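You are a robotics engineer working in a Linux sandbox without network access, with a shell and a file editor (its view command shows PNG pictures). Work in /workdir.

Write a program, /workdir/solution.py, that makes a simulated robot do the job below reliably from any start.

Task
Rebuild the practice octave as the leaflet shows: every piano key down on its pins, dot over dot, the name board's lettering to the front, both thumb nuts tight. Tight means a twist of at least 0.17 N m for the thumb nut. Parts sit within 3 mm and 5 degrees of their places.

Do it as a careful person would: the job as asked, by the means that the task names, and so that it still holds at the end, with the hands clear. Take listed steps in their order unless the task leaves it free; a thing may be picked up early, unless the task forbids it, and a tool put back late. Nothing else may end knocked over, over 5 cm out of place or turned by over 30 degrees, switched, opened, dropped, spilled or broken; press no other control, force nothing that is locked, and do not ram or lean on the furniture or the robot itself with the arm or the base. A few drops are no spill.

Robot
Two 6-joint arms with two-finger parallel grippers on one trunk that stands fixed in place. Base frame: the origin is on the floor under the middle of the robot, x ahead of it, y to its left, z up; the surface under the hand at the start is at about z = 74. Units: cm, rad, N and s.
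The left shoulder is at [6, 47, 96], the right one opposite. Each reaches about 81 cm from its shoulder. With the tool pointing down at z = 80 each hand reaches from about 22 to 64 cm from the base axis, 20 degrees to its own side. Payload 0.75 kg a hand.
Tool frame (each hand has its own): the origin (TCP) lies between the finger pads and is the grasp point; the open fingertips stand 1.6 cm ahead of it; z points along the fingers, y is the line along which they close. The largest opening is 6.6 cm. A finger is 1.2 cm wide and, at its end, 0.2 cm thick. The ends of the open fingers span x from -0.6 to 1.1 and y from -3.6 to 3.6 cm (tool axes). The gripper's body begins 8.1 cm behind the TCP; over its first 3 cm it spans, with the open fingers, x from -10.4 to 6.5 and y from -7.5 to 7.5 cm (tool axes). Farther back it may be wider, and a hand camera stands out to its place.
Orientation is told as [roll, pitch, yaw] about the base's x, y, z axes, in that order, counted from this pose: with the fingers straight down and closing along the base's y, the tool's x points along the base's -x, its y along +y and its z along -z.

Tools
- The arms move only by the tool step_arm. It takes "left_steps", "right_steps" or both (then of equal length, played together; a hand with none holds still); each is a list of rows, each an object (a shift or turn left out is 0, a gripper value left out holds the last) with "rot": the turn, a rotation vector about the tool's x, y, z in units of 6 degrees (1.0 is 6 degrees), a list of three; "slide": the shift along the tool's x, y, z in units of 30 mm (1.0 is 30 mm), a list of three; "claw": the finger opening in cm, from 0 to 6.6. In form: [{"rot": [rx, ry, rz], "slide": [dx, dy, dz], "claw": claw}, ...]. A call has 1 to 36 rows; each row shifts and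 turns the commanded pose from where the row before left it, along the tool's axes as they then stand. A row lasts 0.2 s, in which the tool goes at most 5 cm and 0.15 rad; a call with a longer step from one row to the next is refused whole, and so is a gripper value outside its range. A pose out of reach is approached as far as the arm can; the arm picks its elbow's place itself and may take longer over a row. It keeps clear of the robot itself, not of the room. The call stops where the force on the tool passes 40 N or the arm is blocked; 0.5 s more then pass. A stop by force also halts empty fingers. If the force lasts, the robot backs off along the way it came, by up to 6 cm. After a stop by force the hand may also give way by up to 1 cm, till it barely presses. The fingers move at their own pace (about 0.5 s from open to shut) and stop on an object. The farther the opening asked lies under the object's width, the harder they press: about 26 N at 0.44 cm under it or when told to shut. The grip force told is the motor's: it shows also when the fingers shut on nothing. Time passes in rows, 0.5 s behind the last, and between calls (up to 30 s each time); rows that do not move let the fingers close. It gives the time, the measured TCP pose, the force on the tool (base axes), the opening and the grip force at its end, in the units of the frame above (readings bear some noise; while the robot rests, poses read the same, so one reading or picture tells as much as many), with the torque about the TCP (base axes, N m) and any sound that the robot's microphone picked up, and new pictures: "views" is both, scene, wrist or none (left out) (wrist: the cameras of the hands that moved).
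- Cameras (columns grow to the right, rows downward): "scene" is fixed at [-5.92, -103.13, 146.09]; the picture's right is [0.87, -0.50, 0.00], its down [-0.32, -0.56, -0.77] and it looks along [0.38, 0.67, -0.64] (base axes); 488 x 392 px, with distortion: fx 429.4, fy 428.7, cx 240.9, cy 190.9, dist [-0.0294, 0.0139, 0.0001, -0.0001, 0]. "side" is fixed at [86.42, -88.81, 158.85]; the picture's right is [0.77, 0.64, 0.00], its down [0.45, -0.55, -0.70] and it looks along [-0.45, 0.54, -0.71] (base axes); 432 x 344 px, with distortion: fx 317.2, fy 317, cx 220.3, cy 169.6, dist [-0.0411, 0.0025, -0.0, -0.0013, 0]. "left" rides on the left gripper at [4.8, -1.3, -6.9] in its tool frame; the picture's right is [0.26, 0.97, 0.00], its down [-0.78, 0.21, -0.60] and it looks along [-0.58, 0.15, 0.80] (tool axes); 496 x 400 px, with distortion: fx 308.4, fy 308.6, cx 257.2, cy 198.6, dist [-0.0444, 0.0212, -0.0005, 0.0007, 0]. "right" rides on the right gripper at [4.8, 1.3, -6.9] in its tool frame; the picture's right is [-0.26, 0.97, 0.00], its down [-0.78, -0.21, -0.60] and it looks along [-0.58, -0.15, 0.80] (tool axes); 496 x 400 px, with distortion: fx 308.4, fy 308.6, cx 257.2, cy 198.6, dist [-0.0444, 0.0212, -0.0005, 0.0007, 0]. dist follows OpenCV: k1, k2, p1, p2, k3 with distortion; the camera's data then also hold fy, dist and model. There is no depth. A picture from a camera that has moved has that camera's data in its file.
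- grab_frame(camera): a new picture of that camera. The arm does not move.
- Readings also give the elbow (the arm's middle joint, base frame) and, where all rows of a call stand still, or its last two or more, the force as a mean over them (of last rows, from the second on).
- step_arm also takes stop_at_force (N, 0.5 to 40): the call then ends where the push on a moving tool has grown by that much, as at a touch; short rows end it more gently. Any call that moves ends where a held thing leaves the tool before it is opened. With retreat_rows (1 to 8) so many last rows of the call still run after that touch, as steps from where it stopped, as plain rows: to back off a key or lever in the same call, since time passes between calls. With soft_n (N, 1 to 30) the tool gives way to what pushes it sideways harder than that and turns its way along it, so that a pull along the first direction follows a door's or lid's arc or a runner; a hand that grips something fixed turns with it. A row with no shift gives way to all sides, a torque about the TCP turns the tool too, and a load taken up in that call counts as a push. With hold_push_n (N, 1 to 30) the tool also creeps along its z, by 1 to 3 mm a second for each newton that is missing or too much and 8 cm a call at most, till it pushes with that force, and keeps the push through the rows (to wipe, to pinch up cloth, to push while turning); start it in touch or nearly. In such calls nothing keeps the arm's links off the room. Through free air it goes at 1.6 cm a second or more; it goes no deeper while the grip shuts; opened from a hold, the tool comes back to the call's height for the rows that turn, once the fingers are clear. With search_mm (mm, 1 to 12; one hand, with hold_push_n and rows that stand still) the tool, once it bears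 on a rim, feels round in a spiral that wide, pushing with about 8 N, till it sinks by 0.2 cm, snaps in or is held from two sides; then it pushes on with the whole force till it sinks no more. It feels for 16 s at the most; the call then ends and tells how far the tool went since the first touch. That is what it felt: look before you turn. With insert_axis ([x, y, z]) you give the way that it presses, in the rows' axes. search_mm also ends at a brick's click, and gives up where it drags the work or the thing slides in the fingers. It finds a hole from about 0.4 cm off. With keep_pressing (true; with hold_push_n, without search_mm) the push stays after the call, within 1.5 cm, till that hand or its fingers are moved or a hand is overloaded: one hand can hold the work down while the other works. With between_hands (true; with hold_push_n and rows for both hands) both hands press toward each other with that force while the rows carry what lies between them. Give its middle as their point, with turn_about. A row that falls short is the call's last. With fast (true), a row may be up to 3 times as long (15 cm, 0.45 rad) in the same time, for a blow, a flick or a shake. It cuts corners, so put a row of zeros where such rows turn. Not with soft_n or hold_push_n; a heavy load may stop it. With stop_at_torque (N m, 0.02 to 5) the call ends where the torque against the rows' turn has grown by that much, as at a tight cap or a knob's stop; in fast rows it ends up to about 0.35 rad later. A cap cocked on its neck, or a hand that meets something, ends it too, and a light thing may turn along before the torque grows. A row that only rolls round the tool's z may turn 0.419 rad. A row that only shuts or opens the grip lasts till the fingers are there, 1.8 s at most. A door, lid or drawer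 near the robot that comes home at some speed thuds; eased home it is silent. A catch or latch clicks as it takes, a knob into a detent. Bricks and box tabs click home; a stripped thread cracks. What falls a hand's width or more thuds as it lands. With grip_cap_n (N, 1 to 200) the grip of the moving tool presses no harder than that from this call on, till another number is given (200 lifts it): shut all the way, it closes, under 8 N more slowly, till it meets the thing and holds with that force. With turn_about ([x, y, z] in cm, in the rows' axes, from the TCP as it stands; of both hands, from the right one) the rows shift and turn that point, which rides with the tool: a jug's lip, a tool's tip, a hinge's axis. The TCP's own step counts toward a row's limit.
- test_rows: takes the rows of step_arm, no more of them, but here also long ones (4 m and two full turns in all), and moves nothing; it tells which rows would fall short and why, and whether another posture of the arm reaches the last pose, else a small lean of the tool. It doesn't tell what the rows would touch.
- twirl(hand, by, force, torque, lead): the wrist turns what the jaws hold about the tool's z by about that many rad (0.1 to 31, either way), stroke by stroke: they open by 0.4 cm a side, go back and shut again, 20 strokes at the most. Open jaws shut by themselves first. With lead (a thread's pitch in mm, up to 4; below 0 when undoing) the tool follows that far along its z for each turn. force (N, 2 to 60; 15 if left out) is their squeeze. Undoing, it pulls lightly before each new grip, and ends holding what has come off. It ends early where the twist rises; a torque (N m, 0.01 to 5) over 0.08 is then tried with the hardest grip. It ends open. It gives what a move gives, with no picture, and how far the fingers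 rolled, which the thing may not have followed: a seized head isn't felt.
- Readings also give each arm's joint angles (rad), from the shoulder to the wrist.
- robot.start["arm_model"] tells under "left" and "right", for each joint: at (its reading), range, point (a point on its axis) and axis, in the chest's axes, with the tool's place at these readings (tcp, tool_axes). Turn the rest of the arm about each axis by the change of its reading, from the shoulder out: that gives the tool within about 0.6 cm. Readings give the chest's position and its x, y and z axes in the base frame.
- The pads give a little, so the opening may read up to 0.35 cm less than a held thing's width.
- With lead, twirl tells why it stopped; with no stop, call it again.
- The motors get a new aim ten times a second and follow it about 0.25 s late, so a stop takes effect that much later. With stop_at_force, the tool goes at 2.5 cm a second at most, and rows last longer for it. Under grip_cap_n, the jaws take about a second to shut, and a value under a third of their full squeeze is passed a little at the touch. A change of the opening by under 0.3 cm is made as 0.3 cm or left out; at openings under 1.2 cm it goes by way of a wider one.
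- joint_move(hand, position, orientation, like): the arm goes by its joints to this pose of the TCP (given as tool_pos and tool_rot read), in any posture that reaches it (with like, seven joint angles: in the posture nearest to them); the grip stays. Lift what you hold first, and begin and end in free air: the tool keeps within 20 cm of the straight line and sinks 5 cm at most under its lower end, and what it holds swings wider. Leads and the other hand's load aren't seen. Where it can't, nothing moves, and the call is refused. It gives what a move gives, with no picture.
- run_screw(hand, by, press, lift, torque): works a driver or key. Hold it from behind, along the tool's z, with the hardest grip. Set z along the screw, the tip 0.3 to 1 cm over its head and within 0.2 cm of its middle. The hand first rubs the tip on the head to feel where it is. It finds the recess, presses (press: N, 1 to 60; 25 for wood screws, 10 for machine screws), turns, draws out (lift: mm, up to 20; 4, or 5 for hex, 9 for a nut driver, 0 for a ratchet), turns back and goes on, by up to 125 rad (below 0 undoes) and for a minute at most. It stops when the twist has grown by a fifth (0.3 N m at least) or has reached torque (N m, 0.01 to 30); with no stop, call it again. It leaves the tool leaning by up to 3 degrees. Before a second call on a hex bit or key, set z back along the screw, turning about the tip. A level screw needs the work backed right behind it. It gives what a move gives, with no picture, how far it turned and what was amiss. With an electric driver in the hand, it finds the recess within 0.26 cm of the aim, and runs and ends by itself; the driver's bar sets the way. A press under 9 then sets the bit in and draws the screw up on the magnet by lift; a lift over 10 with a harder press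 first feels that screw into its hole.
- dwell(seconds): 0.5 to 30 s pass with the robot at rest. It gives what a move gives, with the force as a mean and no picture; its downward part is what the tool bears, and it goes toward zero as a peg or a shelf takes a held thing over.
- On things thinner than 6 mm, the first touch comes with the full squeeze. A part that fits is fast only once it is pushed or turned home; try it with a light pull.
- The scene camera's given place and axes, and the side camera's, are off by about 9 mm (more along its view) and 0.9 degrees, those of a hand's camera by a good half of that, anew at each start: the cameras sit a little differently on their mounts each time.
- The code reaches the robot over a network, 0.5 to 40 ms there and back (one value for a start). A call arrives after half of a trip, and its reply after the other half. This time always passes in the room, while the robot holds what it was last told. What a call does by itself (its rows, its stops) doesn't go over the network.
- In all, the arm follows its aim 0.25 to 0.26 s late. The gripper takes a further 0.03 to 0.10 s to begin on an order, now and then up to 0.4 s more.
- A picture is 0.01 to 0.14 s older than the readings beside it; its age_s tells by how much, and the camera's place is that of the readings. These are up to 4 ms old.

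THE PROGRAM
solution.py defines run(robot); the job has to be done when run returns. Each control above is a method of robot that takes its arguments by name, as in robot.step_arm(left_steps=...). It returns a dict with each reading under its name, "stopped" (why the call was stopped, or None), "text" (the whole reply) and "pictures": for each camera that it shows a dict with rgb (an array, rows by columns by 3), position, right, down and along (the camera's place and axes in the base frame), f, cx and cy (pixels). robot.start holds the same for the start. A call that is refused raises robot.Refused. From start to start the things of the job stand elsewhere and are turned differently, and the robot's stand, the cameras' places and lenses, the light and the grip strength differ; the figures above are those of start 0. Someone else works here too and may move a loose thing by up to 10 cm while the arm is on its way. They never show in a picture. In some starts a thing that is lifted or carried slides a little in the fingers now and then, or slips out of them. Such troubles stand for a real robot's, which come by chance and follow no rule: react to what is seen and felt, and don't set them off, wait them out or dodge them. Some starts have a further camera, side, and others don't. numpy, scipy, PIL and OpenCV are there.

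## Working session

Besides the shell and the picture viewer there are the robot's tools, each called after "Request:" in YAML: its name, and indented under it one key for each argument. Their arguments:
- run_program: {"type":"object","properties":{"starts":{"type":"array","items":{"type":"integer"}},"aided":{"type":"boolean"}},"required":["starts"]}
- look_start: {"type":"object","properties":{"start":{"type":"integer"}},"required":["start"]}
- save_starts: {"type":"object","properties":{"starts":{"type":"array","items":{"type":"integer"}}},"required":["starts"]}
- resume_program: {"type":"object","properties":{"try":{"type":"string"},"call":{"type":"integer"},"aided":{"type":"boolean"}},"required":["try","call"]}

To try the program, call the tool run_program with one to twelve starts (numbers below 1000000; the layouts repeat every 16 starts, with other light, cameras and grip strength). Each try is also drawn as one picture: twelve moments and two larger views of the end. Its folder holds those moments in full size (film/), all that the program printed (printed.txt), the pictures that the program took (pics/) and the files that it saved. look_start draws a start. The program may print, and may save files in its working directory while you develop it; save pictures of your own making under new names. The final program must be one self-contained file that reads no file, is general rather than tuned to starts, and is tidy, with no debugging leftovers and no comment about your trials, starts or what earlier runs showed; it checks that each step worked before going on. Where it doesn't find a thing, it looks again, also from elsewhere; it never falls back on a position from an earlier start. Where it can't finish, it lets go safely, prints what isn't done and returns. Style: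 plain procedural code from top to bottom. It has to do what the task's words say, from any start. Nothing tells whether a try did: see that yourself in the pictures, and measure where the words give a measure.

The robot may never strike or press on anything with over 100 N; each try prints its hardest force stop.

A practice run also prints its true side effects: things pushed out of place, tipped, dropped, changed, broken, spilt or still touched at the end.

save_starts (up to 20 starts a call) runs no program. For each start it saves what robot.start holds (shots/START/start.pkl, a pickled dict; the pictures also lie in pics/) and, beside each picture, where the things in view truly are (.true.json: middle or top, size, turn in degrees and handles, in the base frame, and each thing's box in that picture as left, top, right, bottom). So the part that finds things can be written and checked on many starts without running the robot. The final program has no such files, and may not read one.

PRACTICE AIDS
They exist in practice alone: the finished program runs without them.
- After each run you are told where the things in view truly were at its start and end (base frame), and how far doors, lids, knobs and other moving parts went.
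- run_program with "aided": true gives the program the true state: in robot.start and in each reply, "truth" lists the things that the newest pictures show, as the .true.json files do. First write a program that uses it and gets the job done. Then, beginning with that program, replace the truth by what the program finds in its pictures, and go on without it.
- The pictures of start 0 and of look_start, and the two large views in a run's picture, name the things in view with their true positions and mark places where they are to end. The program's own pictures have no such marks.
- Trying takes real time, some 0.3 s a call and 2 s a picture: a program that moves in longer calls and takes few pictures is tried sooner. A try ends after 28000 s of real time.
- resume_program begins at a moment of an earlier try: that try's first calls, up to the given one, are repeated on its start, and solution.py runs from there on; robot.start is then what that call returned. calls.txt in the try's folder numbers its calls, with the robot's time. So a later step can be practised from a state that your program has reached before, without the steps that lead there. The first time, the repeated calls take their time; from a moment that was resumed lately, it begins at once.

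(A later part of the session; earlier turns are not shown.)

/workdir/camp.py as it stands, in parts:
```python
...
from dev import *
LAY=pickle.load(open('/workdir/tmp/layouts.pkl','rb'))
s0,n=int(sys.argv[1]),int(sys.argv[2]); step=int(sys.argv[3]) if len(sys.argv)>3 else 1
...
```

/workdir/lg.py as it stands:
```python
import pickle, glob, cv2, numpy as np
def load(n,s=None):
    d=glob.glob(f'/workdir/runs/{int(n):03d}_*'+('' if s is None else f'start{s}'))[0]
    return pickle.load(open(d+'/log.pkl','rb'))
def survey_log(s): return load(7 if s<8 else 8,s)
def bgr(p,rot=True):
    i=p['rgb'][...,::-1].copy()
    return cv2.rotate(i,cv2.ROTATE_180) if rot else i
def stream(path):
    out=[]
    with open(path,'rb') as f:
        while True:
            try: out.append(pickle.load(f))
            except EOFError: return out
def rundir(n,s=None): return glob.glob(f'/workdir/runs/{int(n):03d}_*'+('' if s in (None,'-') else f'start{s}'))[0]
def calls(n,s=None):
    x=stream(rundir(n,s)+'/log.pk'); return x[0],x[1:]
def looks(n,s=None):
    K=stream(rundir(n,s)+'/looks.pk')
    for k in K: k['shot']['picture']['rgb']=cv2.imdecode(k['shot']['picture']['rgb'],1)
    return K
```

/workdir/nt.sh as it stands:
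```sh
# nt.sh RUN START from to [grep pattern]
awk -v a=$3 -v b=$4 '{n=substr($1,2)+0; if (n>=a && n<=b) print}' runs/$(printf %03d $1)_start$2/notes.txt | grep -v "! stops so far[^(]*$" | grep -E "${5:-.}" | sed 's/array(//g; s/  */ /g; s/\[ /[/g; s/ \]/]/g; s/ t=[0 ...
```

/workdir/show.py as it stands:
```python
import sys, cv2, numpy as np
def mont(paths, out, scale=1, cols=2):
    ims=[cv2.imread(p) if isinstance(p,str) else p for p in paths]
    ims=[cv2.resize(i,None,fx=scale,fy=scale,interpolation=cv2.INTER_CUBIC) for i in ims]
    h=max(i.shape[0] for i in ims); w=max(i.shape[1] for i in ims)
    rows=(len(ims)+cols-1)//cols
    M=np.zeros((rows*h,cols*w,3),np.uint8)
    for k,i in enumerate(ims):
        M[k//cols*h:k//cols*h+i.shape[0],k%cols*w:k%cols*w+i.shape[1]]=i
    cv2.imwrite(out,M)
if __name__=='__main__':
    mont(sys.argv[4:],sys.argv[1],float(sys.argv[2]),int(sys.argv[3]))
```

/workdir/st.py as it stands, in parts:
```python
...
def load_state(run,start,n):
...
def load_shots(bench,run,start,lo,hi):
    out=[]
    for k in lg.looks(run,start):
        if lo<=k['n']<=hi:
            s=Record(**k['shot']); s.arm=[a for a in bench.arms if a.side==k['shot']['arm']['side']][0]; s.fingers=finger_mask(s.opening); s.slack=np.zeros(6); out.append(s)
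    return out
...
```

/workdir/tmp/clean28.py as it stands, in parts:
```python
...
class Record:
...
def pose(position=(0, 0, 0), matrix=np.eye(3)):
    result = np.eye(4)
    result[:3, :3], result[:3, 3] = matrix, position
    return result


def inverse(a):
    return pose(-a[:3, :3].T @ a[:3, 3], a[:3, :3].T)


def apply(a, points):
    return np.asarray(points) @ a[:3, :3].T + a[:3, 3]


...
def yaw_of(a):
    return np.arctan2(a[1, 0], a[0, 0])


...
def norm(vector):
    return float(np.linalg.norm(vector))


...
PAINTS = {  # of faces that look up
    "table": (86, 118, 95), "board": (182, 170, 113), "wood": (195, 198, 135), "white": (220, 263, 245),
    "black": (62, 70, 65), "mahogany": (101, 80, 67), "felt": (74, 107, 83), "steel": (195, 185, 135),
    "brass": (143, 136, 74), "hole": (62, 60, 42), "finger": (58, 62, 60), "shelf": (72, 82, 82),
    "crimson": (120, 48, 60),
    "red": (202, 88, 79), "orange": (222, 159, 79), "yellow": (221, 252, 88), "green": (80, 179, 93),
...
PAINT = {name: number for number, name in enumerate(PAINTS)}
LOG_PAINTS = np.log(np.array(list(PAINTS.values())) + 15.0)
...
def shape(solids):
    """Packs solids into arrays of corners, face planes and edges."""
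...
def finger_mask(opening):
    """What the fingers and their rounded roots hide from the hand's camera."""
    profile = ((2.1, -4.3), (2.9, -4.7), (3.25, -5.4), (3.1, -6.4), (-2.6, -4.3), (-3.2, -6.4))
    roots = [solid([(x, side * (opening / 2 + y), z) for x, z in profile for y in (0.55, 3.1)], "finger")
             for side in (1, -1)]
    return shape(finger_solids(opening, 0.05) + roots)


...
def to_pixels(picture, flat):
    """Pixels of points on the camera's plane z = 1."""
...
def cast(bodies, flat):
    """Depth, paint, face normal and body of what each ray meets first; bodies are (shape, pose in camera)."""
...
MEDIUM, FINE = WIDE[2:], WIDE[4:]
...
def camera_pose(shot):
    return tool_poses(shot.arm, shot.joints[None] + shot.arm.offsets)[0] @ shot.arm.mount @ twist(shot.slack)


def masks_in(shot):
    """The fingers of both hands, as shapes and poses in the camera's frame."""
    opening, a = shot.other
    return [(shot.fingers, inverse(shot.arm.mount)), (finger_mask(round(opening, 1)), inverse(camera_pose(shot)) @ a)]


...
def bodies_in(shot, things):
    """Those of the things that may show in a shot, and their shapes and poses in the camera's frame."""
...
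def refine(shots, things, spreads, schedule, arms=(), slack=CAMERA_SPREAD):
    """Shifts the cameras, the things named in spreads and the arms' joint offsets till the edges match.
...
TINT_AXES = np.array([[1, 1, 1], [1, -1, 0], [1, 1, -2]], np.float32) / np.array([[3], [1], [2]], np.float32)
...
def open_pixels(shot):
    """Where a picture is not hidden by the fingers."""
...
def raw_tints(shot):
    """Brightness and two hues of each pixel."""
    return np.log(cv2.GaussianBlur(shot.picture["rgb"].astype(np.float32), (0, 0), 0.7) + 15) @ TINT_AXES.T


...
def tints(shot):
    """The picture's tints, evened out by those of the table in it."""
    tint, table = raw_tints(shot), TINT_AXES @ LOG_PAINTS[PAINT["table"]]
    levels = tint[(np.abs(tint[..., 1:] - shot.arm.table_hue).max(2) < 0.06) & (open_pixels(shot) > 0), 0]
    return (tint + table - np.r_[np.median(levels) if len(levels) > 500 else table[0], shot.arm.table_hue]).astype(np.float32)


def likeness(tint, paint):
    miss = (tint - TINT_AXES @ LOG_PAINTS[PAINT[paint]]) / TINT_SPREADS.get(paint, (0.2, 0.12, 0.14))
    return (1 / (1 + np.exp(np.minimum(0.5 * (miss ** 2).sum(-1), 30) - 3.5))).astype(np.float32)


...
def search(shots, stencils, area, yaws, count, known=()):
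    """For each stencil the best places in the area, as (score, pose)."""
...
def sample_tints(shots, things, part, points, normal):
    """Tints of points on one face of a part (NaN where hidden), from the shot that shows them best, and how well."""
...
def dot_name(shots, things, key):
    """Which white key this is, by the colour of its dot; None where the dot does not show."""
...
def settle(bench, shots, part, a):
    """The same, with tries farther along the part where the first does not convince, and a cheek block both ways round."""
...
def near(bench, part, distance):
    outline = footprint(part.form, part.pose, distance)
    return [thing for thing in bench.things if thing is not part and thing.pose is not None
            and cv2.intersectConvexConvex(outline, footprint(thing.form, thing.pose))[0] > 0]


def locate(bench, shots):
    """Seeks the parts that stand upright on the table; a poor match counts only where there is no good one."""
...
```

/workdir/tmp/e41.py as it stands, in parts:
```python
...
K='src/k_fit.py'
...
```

View /workdir/tmp/a.png

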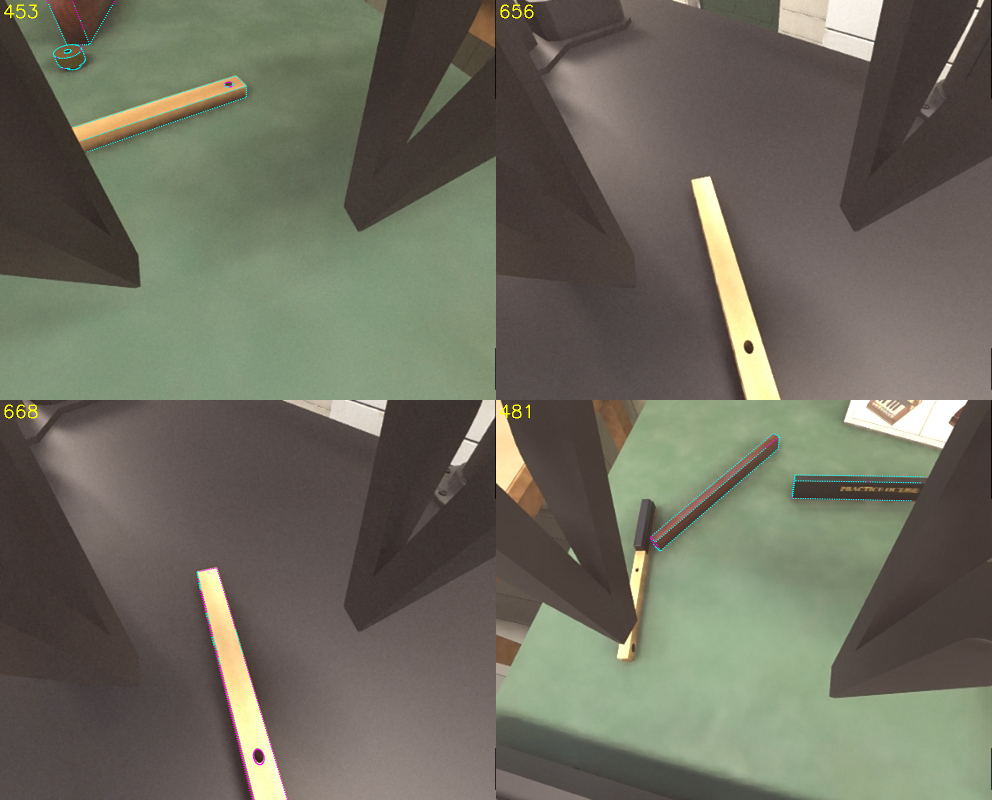

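```bash
cd /workdir && cat t_survey.py | cut -c1-220; cat dev.py | cut -c1-200 | head -40; W=200 ./nt.sh 29 114 0 9999 "SETBACK|sought|absent|draw" | head -40
```

```text
# replays locate on the survey shots of real runs: python t_survey.py "[(run,start),..]"
from st import *
import dev, lg, re, time
LAY=pickle.load(open('tmp/layouts.pkl','rb'))
def check(parts,L):
    out=[]
    for k,p in enumerate(parts):
        if p.pose is None: out.append(f'{p.name}:None'); continue
        same=[a for q,a in zip(parts,LAY[L][1]) if q.name==p.name]
        d=min(norm((a-p.pose)[:2,3])+(0 if p.kind=='nut' else 10*abs(np.sin((yaw_of(a)-yaw_of(p.pose))/(1 if p.kind in('strip','rail') else 2)))) for a in same)
        if d>1.6: out.append(f'{p.name}:{d:.1f}')
    return out
for run,start in eval(sys.argv[1]):
    cps=sorted(int(re.search(r'state_(\d+)',f).group(1)) for f in glob.glob(lg.rundir(run,start)+'/state_*'))
    n=[c for c in cps if c>=36][0]; bench=load_state(run,start,n); old=check(bench.parts,start%16)
    shots=[s for s in load_shots(bench,run,start,n-38,n)]
    for p in bench.parts: p.pose=p.last_seen=None
    refine(shots,[bench.frame,bench.platform],{},MEDIUM); t=time.process_time()
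    locate(bench,shots)
    print(run,start,'L',start%16,'was',old,'now',check(bench.parts,start%16),round(time.process_time()-t),'s',flush=True)
import sys,os,pickle,glob,time
import __main__
for f in sorted(glob.glob('/workdir/src/*.py')): exec(compile(open(f).read(),f,'exec'))
from show import mont
from lg import load,bgr,survey_log
np.set_printoptions(precision=3,suppress=True,linewidth=170)
def campose(p): 
    return pose(p['position'],Rotation.from_matrix(np.array([p['right'],p['down'],p['along']]).T).as_matrix())
def overlay(pic,bodies,sought=None,scale=2,rot=True,masks=(),spacing=2.5,crop=None,up=np.array([0,0,-1.])):
    im=cv2.resize(bgr(pic,False),None,fx=scale,fy=scale,interpolation=cv2.INTER_CUBIC)
    s=find_edges(pic,bodies,range(len(bodies)) if sought is None else sought,3,up,spacing,masks)
    if len(s.flat):
        r,w=assign(s,np.zeros(len(s.flat)),1.0)
        c,rr=to_pixels(pic,s.flat)
        for a,b,ww in zip(c,rr,w): cv2.circle(im,(int((a+.5)*scale*16-8),int((b+.5)*scale*16-8)),10,(255,255,0) if ww>0.4 else (255,0,255),-1,cv2.LINE_AA,4)
    if crop: im=im[crop[1]*scale:crop[3]*scale,crop[0]*scale:crop[2]*scale]
    return cv2.rotate(im,cv2.ROTATE_180) if rot else im
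Record.__module__='dev'

def shot_overlay(shot,things,scale=2,**k):
    shown,bodies=bodies_in(shot,things)
    if not shown: return cv2.resize(bgr(shot.picture),None,fx=scale,fy=scale)
    return overlay(shot.picture,bodies,scale=scale,masks=masks_in(shot),up=camera_pose(shot)[2,:3],**k)
def note(*a): print(*a)
[49] sought red key True 0.63 [33.771 -37.737 74.022 0.003 0.001 -0.045]
[59] sought pink key True 0.61 [35.56 -42.219 74.013 -0.006 -0.001 -0.015]
[84] sought thumb nut False 0.03 [29.726 -65.213 76.125 -2.929 0.048 -0.137]
[110] sought thumb nut False 0.04 [46.491 -28.003 80.976 -1.527 -0.005 -0.001]
[129] frame sought [np.float64(0.6584827759134867), np.float64(0.6585667152577409)] [-0.001 0.221 0. -0. -0. -0.013]
[260] SETBACK the teal key is not where it was
[271] sought teal key True 0.67 [32.217 3.313 73.973 -0.005 0.001 0.027]
[369] SETBACK the pink key slipped out of the hand
[380] sought pink key True 0.57 [35.606 -42.211 74.01 -0.002 0. -0.016]
[390] SETBACK the pink key slipped out of the hand
[401] sought pink key True 0.5 [35.993 -39.631 75.079 -1.52 0.021 -0.027]
[594] SETBACK the black key slipped out of the hand
[605] sought black key True 0.65 [32.107 -50.438 73.952 -0.011 0.001 -0.057]
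[853] sought thumb nut False 0.04 [46.102 -9.134 80.052 2.112 -2.146 -0.028]
[853] SETBACK the thumb nut is not in sight
[879] sought thumb nut False 0.67 [59.01 -33.239 73.941 0.014 -0.004 -1.682]
[890] sought thumb nut True 0.68 [59.022 -33.214 73.837 0.021 -0.004 1.494]
[999] sought thumb nut False 0.05 [45.546 -27.188 79.092 0.099 0.109 1.559]
[999] SETBACK the thumb nut is not in sight
[1025] sought thumb nut False 0.07 [46.39 -8.611 78.13 -0.651 -0.684 1.467]
[1025] SETBACK the thumb nut is not in sight
[1051] sought thumb nut False 0.07 [45.182 -9.241 79.041 1.297 1.247 1.14]
[1051] SETBACK the thumb nut is not in sight
[1077] sought thumb nut False 0.06 [46.96 -13.947 78.608 1.352 -1.236 -1.076]
[1077] SETBACK the thumb nut is not in sight
[1103] sought thumb nut False 0.62 [57.7 -40.204 73.94 -0.034 -0.002 1.417]
[1114] sought thumb nut True 0.7 [57.774 -40.14 74.053 -0.056 -0.071 1.417]
```

```bash
cd /workdir && cat > tmp/v1.py <<'E'
from st import *
b=load_state(29,114,890); shots=load_shots(b,29,114,0,40)
print([s.n for s in shots])
from show import mont
ims=[]
for s in [shots[i] for i in (0,1,2,3,4,5)]:
    im=cv2.rotate(bgr(s.picture,False),cv2.ROTATE_180); ims.append(im)
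mont(ims,'/workdir/tmp/a.png',.8,3)
for s in shots[:7]:
    t=tints(s)
    for xy in ((59.02,-33.2),(57.77,-40.14)):
        p=apply(inverse(camera_pose(s)),np.array([[*xy,75.45]])+[[.7,0,0],[-.7,0,0],[0,.7,0],[0,-.7,0]]); c,r=to_pixels(s.picture,(p[:,:2]/p[:,2:])[None])
        if 0<c.min() and c.max()<495 and r.min()>0 and r.max()<399: v=cv2.remap(t,c,r,1)[0]; print(s.n,xy,c.mean().round(),r.mean().round(),v.mean(0),likeness(v,'brass'))
print(TINT_AXES@LOG_PAINTS[PAINT['brass']],TINT_AXES@LOG_PAINTS[PAINT['table']],[a.table_hue for a in b.arms])
E
python - < tmp/v1.py
```

```text
Traceback (most recent call last):
  File "<stdin>", line 2, in <module>
  File "/workdir/st.py", line 5, in load_state
    state=pickle.load(open(f'{lg.rundir(run,start)}/state_{n}.pkl','rb')); s,L=lg.calls(run,start)
                      ~~~~^^^^^^^^^^^^^^^^^^^^^^^^^^^^^^^^^^^^^^^^^^^^^^
FileNotFoundError: [Errno 2] No such file or directory: '/workdir/runs/029_start114/state_890.pkl'
```

View /workdir/tmp/a.png

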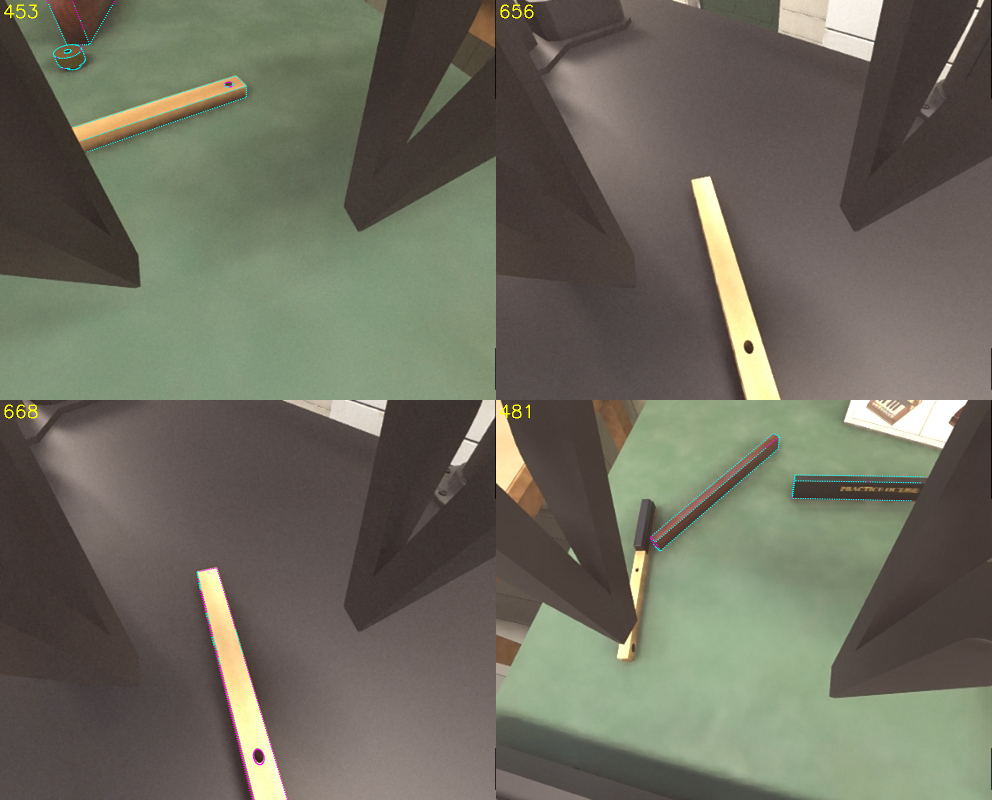

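```bash
cd /workdir && sed -i 's/load_state(29,114,890)/load_state(29,114,38)/' tmp/v1.py && python - < tmp/v1.py
```

```text
[3, 5, 7, 9, 11, 13, 15, 17, 19, 21, 24, 26, 28, 30, 32, 34, 36, 38]
3 (59.02, -33.2) 462.0 358.0 [ 5.047 -0.193  0.331] [0. 0. 0. 0.]
3 (57.77, -40.14) 413.0 347.0 [ 5.072 -0.188  0.305] [0. 0. 0. 0.]
5 (57.77, -40.14) 452.0 196.0 [ 4.182 -0.055 -0.013] [0. 0. 0. 0.]
7 (59.02, -33.2) 358.0 167.0 [ 5.229 -0.185  0.422] [0. 0. 0. 0.]
7 (57.77, -40.14) 296.0 153.0 [ 5.155 -0.116  0.531] [0.001 0.009 0.002 0.003]
9 (59.02, -33.2) 333.0 339.0 [ 5.063 -0.119  0.542] [0.031 0.076 0.    0.006]
9 (57.77, -40.14) 285.0 327.0 [ 5.002 -0.042  0.587] [0.498 0.464 0.873 0.423]
11 (59.02, -33.2) 223.0 332.0 [4.923 0.069 0.598] [0.963 0.965 0.901 0.949]
11 (57.77, -40.14) 177.0 320.0 [4.874 0.053 0.544] [0.963 0.968 0.933 0.797]
13 (59.02, -33.2) 194.0 175.0 [ 5.309 -0.172  0.365] [0. 0. 0. 0.]
13 (57.77, -40.14) 134.0 162.0 [ 5.255 -0.136  0.455] [0. 0. 0. 0.]
15 (59.02, -33.2) 112.0 311.0 [ 4.181 -0.038  0.104] [0.    0.    0.    0.009]
15 (57.77, -40.14) 68.0 299.0 [ 4.125 -0.066  0.006] [0. 0. 0. 0.]
[4.856 0.045 0.551] [ 4.735 -0.275  0.052] [array([-0.085,  0.185]), array([-0.075,  0.215])]
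```

View /workdir/tmp/a.png

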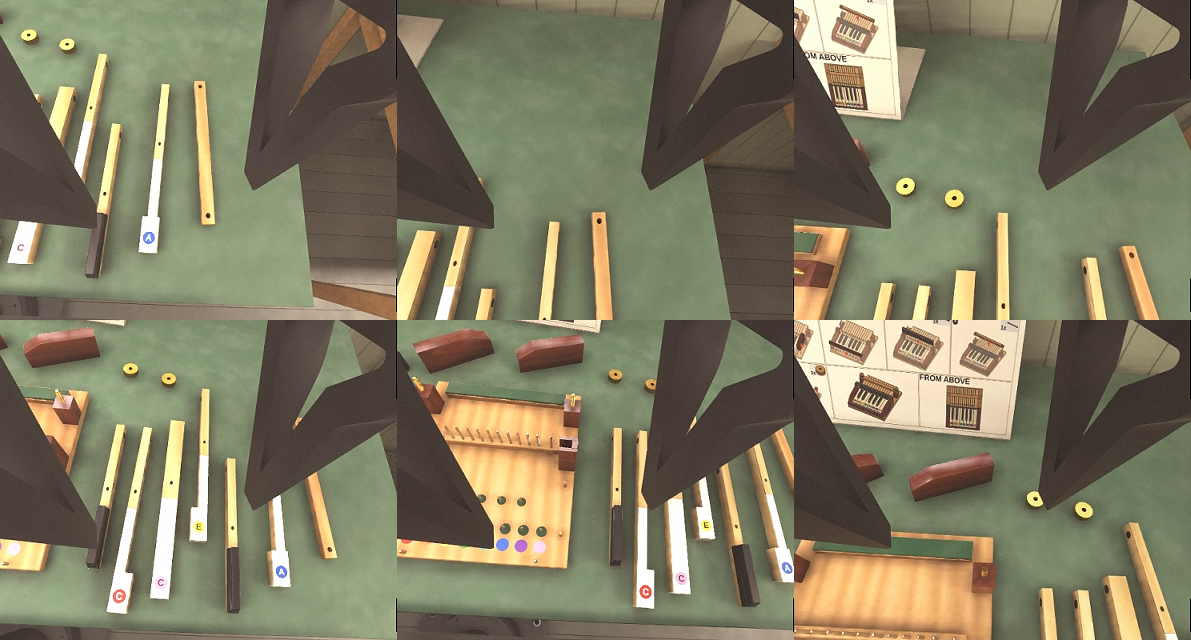

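```bash
cd /workdir && grep -n "PAINTS" -A8 src/a_geo.py | head -30 | cut -c1-170; sed -n 95,131p src/a_geo.py | cut -c1-170; cat lg.py | cut -c1-200; ls -d runs/0[12]*/looks.pk | wc -l; ls runs/0{19,20,21,22,24,25,27,28,29}_*/state_38.pkl 2>/dev/null | wc -l
```

```text
82:PAINTS = {  # of faces that look up
83-    "table": (86, 118, 95), "board": (182, 170, 113), "wood": (195, 198, 135), "white": (220, 263, 245),
84-    "black": (62, 70, 65), "mahogany": (101, 80, 67), "felt": (74, 107, 83), "steel": (195, 185, 135),
85-    "brass": (143, 136, 74), "hole": (62, 60, 42), "finger": (58, 62, 60), "shelf": (72, 82, 82),
86-    "crimson": (120, 48, 60),
87-    "red": (202, 88, 79), "orange": (222, 159, 79), "yellow": (221, 252, 88), "green": (80, 179, 93),
88-    "teal": (72, 190, 187), "blue": (74, 121, 224), "purple": (121, 91, 181), "pink": (222, 175, 210),
89-}
90:PAINT = {name: number for number, name in enumerate(PAINTS)}
91:LOG_PAINTS = np.log(np.array(list(PAINTS.values())) + 15.0)
92-
93-
94-def solid(points, paint, traced=True):
95-    """A convex solid; only the edges of traced solids are sought in pictures."""
96-    return Record(points=np.array(points, float), paint=PAINT[paint], traced=traced)
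97-
98-
99-def box(xs, ys, zs, paint, traced=True):
    """A convex solid; only the edges of traced solids are sought in pictures."""
    return Record(points=np.array(points, float), paint=PAINT[paint], traced=traced)


def box(xs, ys, zs, paint, traced=True):
    return solid(list(itertools.product(xs, ys, zs)), paint, traced)


def rod(x, y, radius, zs, paint, sides=12, traced=True):
    angles = (np.arange(sides) + 0.5) * 2 * np.pi / sides
    radius = radius * (1 + 3.3 / sides ** 2)
    return solid([(x + radius * np.cos(a), y + radius * np.sin(a), z) for z in zs for a in angles], paint, traced)


def padded(rows, length):
    return rows[np.minimum(np.arange(length), len(rows) - 1)]


def shape(solids):
    """Packs solids into arrays of corners, face planes and edges."""
    all_planes, edges, faces = [], [], []
    for number, item in enumerate(solids):
        planes = ConvexHull(item.points).equations
        planes = planes[np.unique(planes.round(4) + 0.0, axis=0, return_index=True)[1]]
        on_face = np.abs(item.points @ planes[:, :3].T + planes[:, 3]) < 1e-4
        all_planes.append(padded(planes, 18))
        for i, j in itertools.combinations(range(len(planes)), 2) if item.traced else ():
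            shared = np.flatnonzero(on_face[:, i] & on_face[:, j])
            if len(shared) == 2:
                edges.append((number, *shared))
                faces.append((planes[i], planes[j]))
    corners = np.array([padded(item.points, 32) for item in solids])
    edges, faces = np.array(edges, int).reshape(-1, 3), np.array(faces).reshape(-1, 2, 4)
    return Record(corners=corners, planes=np.array(all_planes), paint=np.array([item.paint for item in solids]),
                  edges=edges, ends=corners[edges[:, :1], edges[:, 1:]], faces=faces,
                  sharp=(faces[:, 0, :3] * faces[:, 1, :3]).sum(1) < 0.68,
                  low=corners.min((0, 1)), high=corners.max((0, 1)))
import pickle, glob, cv2, numpy as np
def load(n,s=None):
    d=glob.glob(f'/workdir/runs/{int(n):03d}_*'+('' if s is None else f'start{s}'))[0]
    return pickle.load(open(d+'/log.pkl','rb'))
def survey_log(s): return load(7 if s<8 else 8,s)
def bgr(p,rot=True):
    i=p['rgb'][...,::-1].copy()
    return cv2.rotate(i,cv2.ROTATE_180) if rot else i
def stream(path):
    out=[]
    with open(path,'rb') as f:
        while True:
            try: out.append(pickle.load(f))
            except EOFError: return out
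def rundir(n,s=None): return glob.glob(f'/workdir/runs/{int(n):03d}_*'+('' if s in (None,'-') else f'start{s}'))[0]
def calls(n,s=None):
    x=stream(rundir(n,s)+'/log.pk'); return x[0],x[1:]
def looks(n,s=None):
    K=stream(rundir(n,s)+'/looks.pk')
    for k in K: k['shot']['picture']['rgb']=cv2.imdecode(k['shot']['picture']['rgb'],1)
    return K
88
64
```

```bash
cd /workdir && mkdir -p tmp/sv && cat > sv.py <<'E'
# cached surveys of real runs: python sv.py K N  makes them; surveys() yields (name, bench with true poses, shots)
from st import *
import dev, lg, re
LAY=pickle.load(open('/workdir/tmp/layouts.pkl','rb'))
def make(run,start):
    bench=load_state(run,start,38); K=[]
    with open(lg.rundir(run,start)+'/looks.pk','rb') as f:
        while len(K)<18: K.append(pickle.load(f))
    if K[-1]['n']>38: return
    jp=[k['shot']['picture']['rgb'] for k in K]; raw=[dict(k['shot']) for k in K]
    shots=unpack(bench,raw); true=[]
    for p in bench.parts: p.pose=None
    refine(shots,[bench.frame,bench.platform],{},MEDIUM)
    f,poses=LAY[start%16]; shares=[]
    for p,a in zip(bench.parts,poses): p.pose=bench.frame.pose@inverse(f)@a
    for p in bench.parts: shares.append(settle(bench,shots,p,p.pose))
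    for r,s in zip(raw,shots): r['slack']=s.slack
    pickle.dump(dict(run=run,start=start,raw=raw,true=[p.pose for p in bench.parts],shares=shares),open(f'tmp/sv/{run}_{start}.pkl','wb'))
    print(run,start,[(p.name,round(s,2)) for p,s in zip(bench.parts,shares) if s<.3],flush=True)
def unpack(bench,raw):
    out=[]
    for r in raw:
        s=Record(**r); s.picture={**s.picture,'rgb':cv2.imdecode(s.picture['rgb'],1)}; s.arm=[a for a in bench.arms if a.side==r['arm']['side']][0]; s.fingers=finger_mask(s.opening); out.append(s)
    return out
def names(): return sorted(os.path.basename(f)[:-4] for f in glob.glob('/workdir/tmp/sv/*.pkl'))
def get(name):
    d=pickle.load(open(f'/workdir/tmp/sv/{name}.pkl','rb')); bench=load_state(d['run'],d['start'],38)
    for p,a in zip(bench.parts,d['true']): p.pose=a; p.last_seen=None
    return bench,unpack(bench,d['raw'])
if __name__=='__main__':
    todo=sorted({tuple(map(int,re.search(r'(\d+)_start(\d+)',f).groups())) for f in glob.glob('runs/0[12]*/state_38.pkl')})
    todo=list({s:(r,s) for r,s in todo if r>=19}.values())
    for r,s in todo[int(sys.argv[1])::int(sys.argv[2])]:
        try: make(r,s)
        except Exception as e: print(r,s,'ERR',repr(e)[:100])
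E
export OMP_NUM_THREADS=1; (python sv.py 0 2 > tmp/sv0.txt & python sv.py 1 2 > tmp/sv1.txt; wait); cat tmp/sv0.txt tmp/sv1.txt | grep -v '\[\]' | cut -c1-200; ls tmp/sv | wc -l
```

```text
64
```

```bash
cd /workdir && cat > t_loc2.py <<'E'
# locate on cached surveys: python t_loc2.py K N [names]
from sv import *
for name in (sys.argv[3:] or names())[int(sys.argv[1])::int(sys.argv[2])]:
    bench,shots=get(name); true=[p.pose for p in bench.parts]
    for p in bench.parts: p.pose=None
    t=time.process_time(); locate(bench,shots); out=[]
    for k,p in enumerate(bench.parts):
        if p.pose is None: out.append(f'{p.name}:None'); continue
        same=[a for q,a in zip(bench.parts,true) if q.name==p.name]
        d=min(norm((a-p.pose)[:2,3])+(0 if p.kind=='nut' else 10*abs(np.sin((yaw_of(a)-yaw_of(p.pose))/(1 if p.kind in('strip','rail') else 2)))) for a in same)
        if d>.8: out.append(f'{p.name}:{d:.1f}')
        if any(q.pose is not None and norm((q.pose-p.pose)[:2,3])<1.5 for q in bench.parts[:k]): out.append(f'{p.name}:DUP')
    print(name,'L',int(name.split('_')[1])%16,out,round(time.process_time()-t),flush=True)
E
cat > two.sh <<'E'
# two.sh script args : runs "script 0 2" and "script 1 2" side by side
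cd /workdir; export OMP_NUM_THREADS=1 OPENBLAS_NUM_THREADS=1; s=$1; shift
python $s 0 2 "$@" > tmp/o0.txt 2>&1 & python $s 1 2 "$@" > tmp/o1.txt 2>&1; wait; sort tmp/o0.txt tmp/o1.txt > tmp/o.txt
E
time bash two.sh t_loc2.py; grep -v '\[\]' tmp/o.txt | cut -c1-150; awk '{s+=$NF} END {print s/NR}' tmp/o.txt
```

```text
Still running in the background as job /tmp/bash_jobs.1000/3db6ef6420c6 (pid 13136).
```

```bash
cd /workdir && cat /tmp/bash_jobs.1000/3db6ef6420c6/stdout; cp tmp/o.txt tmp/loc_base.txt; cat > tmp/v2.py <<'E'
from sv import *
rows=[]
for name in names():
    bench,shots=get(name)
    for s in shots:
        if s.n in (17,19,21,34,36,38): continue
        h,w=s.picture['rgb'].shape[:2]
        px=np.dstack(np.meshgrid(np.arange(1.,w,3),np.arange(1.,h,3)))
        p=s.picture; lens=np.array([[p["f"],0,p["cx"]],[0,p["f"],p["cy"]],Z]); flat=cv2.undistortPoints(px.reshape(-1,1,2),lens,np.array(p["dist"]))[:,0]
        shown,bodies=bodies_in(s,bench.things); met=cast(bodies+masks_in(s),flat); up=met.normal@camera_pose(s)[2,:3]>.9
        key=np.where(up&(met.body>=0)&(met.body<len(shown)),met.paint+100*met.body,-1).reshape(px.shape[:2]).astype(np.float32)
        ok=(cv2.erode(key,np.ones((2,2)))==cv2.dilate(key,np.ones((2,2))))&(key>=0)&(open_pixels(s)[1::3,1::3]>0)
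        t=tints(s)[1::3,1::3]; rgb=p['rgb'][1::3,1::3]; off=(tints(s)-raw_tints(s))[0,0]
        for k in np.unique(key[ok]):
            m=ok&(key==k); th=shown[int(k)//100]
            if m.sum()>=3 and th.kind!='fixed': rows.append((name,s.n,th.kind,list(PAINTS)[int(k)%100],np.median(rgb[m],0),off,np.median(likeness(t[m],list(PAINTS)[int(k)%100])),np.median(t[m],0)))
pickle.dump(rows,open('tmp/colrows.pkl','wb'))
for paint in ('white','wood','black','mahogany','board','brass'):
    R=[r for r in rows if r[3]==paint]; L=np.array([r[6] for r in R]); C=np.array([(r[4]>=248).sum() for r in R]); T=np.array([r[7] for r in R])-TINT_AXES@LOG_PAINTS[PAINT[paint]]
    print(paint,len(R),'low',(L<.4).mean().round(2),'by clipped',[(int((C==c).sum()),(L[C==c]<.4).mean().round(2) if (C==c).any() else '') for c in range(4)],'mean',T[C==0].mean(0),'sd',T[C==0].std(0))
E
python - < tmp/v2.py 2>&1 | sed 's/np.float64//g'
```

```text
19_32 L 0 ['purple key:None', 'name board:10.1'] 24
19_34 L 2 ['name board:10.1'] 24
19_35 L 3 ['name board:10.1'] 20
20_40 L 8 ['name board:10.2'] 18
20_44 L 12 ['orange key:None', 'name board:10.0'] 33
21_50 L 2 ['name board:10.0'] 30
21_56 L 8 ['name board:10.3'] 22
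22_72 L 8 ['name board:10.3'] 20
22_79 L 15 ['green key:None'] 21
24_80 L 0 ['green key:None', 'purple key:None', 'name board:10.1'] 34
24_82 L 2 ['name board:10.0'] 20
24_83 L 3 ['name board:10.1'] 19
27_88 L 8 ['name board:10.3'] 18
27_92 L 12 ['green key:None', 'name board:10.0'] 37
27_96 L 0 ['name board:10.1'] 22
28_101 L 5 ['cheek block:None'] 59
28_112 L 0 ['name board:10.1'] 19
28_99 L 3 ['name board:10.1'] 25
29_104 L 8 ['name board:10.3'] 17
29_108 L 12 ['teal key:None', 'black key:None', 'name board:10.0'] 27
29_114 L 2 ['red key:None', 'pink key:None', 'name board:10.1', 'thumb nut:None', 'thumb nut:None'] 33
29_115 L 3 ['name board:10.1'] 20
21.7031
white 1561 low 0.02 by clipped [(615, (0.02)), (195, (0.0)), (393, (0.02)), (358, (0.02))] mean [-0.055  0.014  0.03 ] sd [0.075 0.02  0.043]
wood 3680 low 0.03 by clipped [(3222, (0.01)), (444, (0.15)), (14, (1.0)), (0, '')] mean [-0.07   0.008 -0.002] sd [0.099 0.019 0.024]
black 1188 low 0.05 by clipped [(1188, (0.05)), (0, ''), (0, ''), (0, '')] mean [-0.008  0.007  0.003] sd [0.115 0.032 0.033]
mahogany 972 low 0.05 by clipped [(972, (0.05)), (0, ''), (0, ''), (0, '')] mean [-0.004 -0.018 -0.017] sd [0.087 0.068 0.063]
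board 350 low 0.0 by clipped [(333, (0.0)), (17, (0.06)), (0, ''), (0, '')] mean [-0.057  0.011  0.019] sd [0.052 0.011 0.017]
brass 506 low 0.13 by clipped [(485, (0.11)), (19, (0.53)), (2, (1.0)), (0, '')] mean [-0.083 -0.019 -0.045] sd [0.185 0.037 0.071]
```

```bash
cd /workdir && cat > tmp/v3.py <<'E'
from sv import *
rows=[]
for name in names():
    bench,shots=get(name)
    for key in bench.parts[:8]:
        ring = [(-11.17 + 0.55 * np.cos(angle), 0.55 * np.sin(angle), 1.8) for angle in np.arange(18) * np.pi / 9]
        beside = [(-11.17 + ahead * x, aside * y, 1.8) for x, y in ((0.75, 0.8), (1.0, 0.55), (1.1, 0.1)) for ahead in (1, -1) for aside in (1, -1)]
        things=[key,*near(bench,key,10)]
        for s in shots:
            size,found=sample_tints([s],things,key,ring+beside,Z)
            if size>=.01:
                off=(tints(s)-raw_tints(s))[0,0]
                rows.append((name,s.n,key.name,size,found,off,dot_name([s],things,key)))
        got=dot_name(shots,things,key)
        if got!=key.name: print(name,key.name,got,round(sample_tints(shots,things,key,ring+beside,Z)[0],3),key.pose[:2,3].round(),flush=True)
pickle.dump(rows,open('tmp/dotrows.pkl','wb'))
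print(len(rows),'none',sum(r[6] is None for r in rows),'wrong',[(r[0],r[1],r[2],r[6],round(r[3],3)) for r in rows if r[6] not in(None,r[2])])
E
time python - < tmp/v3.py 2>&1 | sed 's/np.float64//g'
```

```text
19_32 purple key None 0.007 [29.  0.]
24_80 green key None 0.031 [33. -7.]
24_80 purple key None 0.007 [29.  1.]
27_96 purple key None 0.007 [29.  1.]
28_112 purple key None 0.007 [29.  0.]
28_145 purple key None 0.03 [37. 12.]
29_108 teal key None 0 [31. 39.]
1430 none 11 wrong [('20_44', 30, 'orange key', 'red key', (0.015)), ('21_53', 30, 'purple key', 'pink key', (0.03)), ('28_103', 21, 'purple key', 'pink key', (0.013))]
real	1m35.908s
user	1m28.364s
sys	0m4.205s
```

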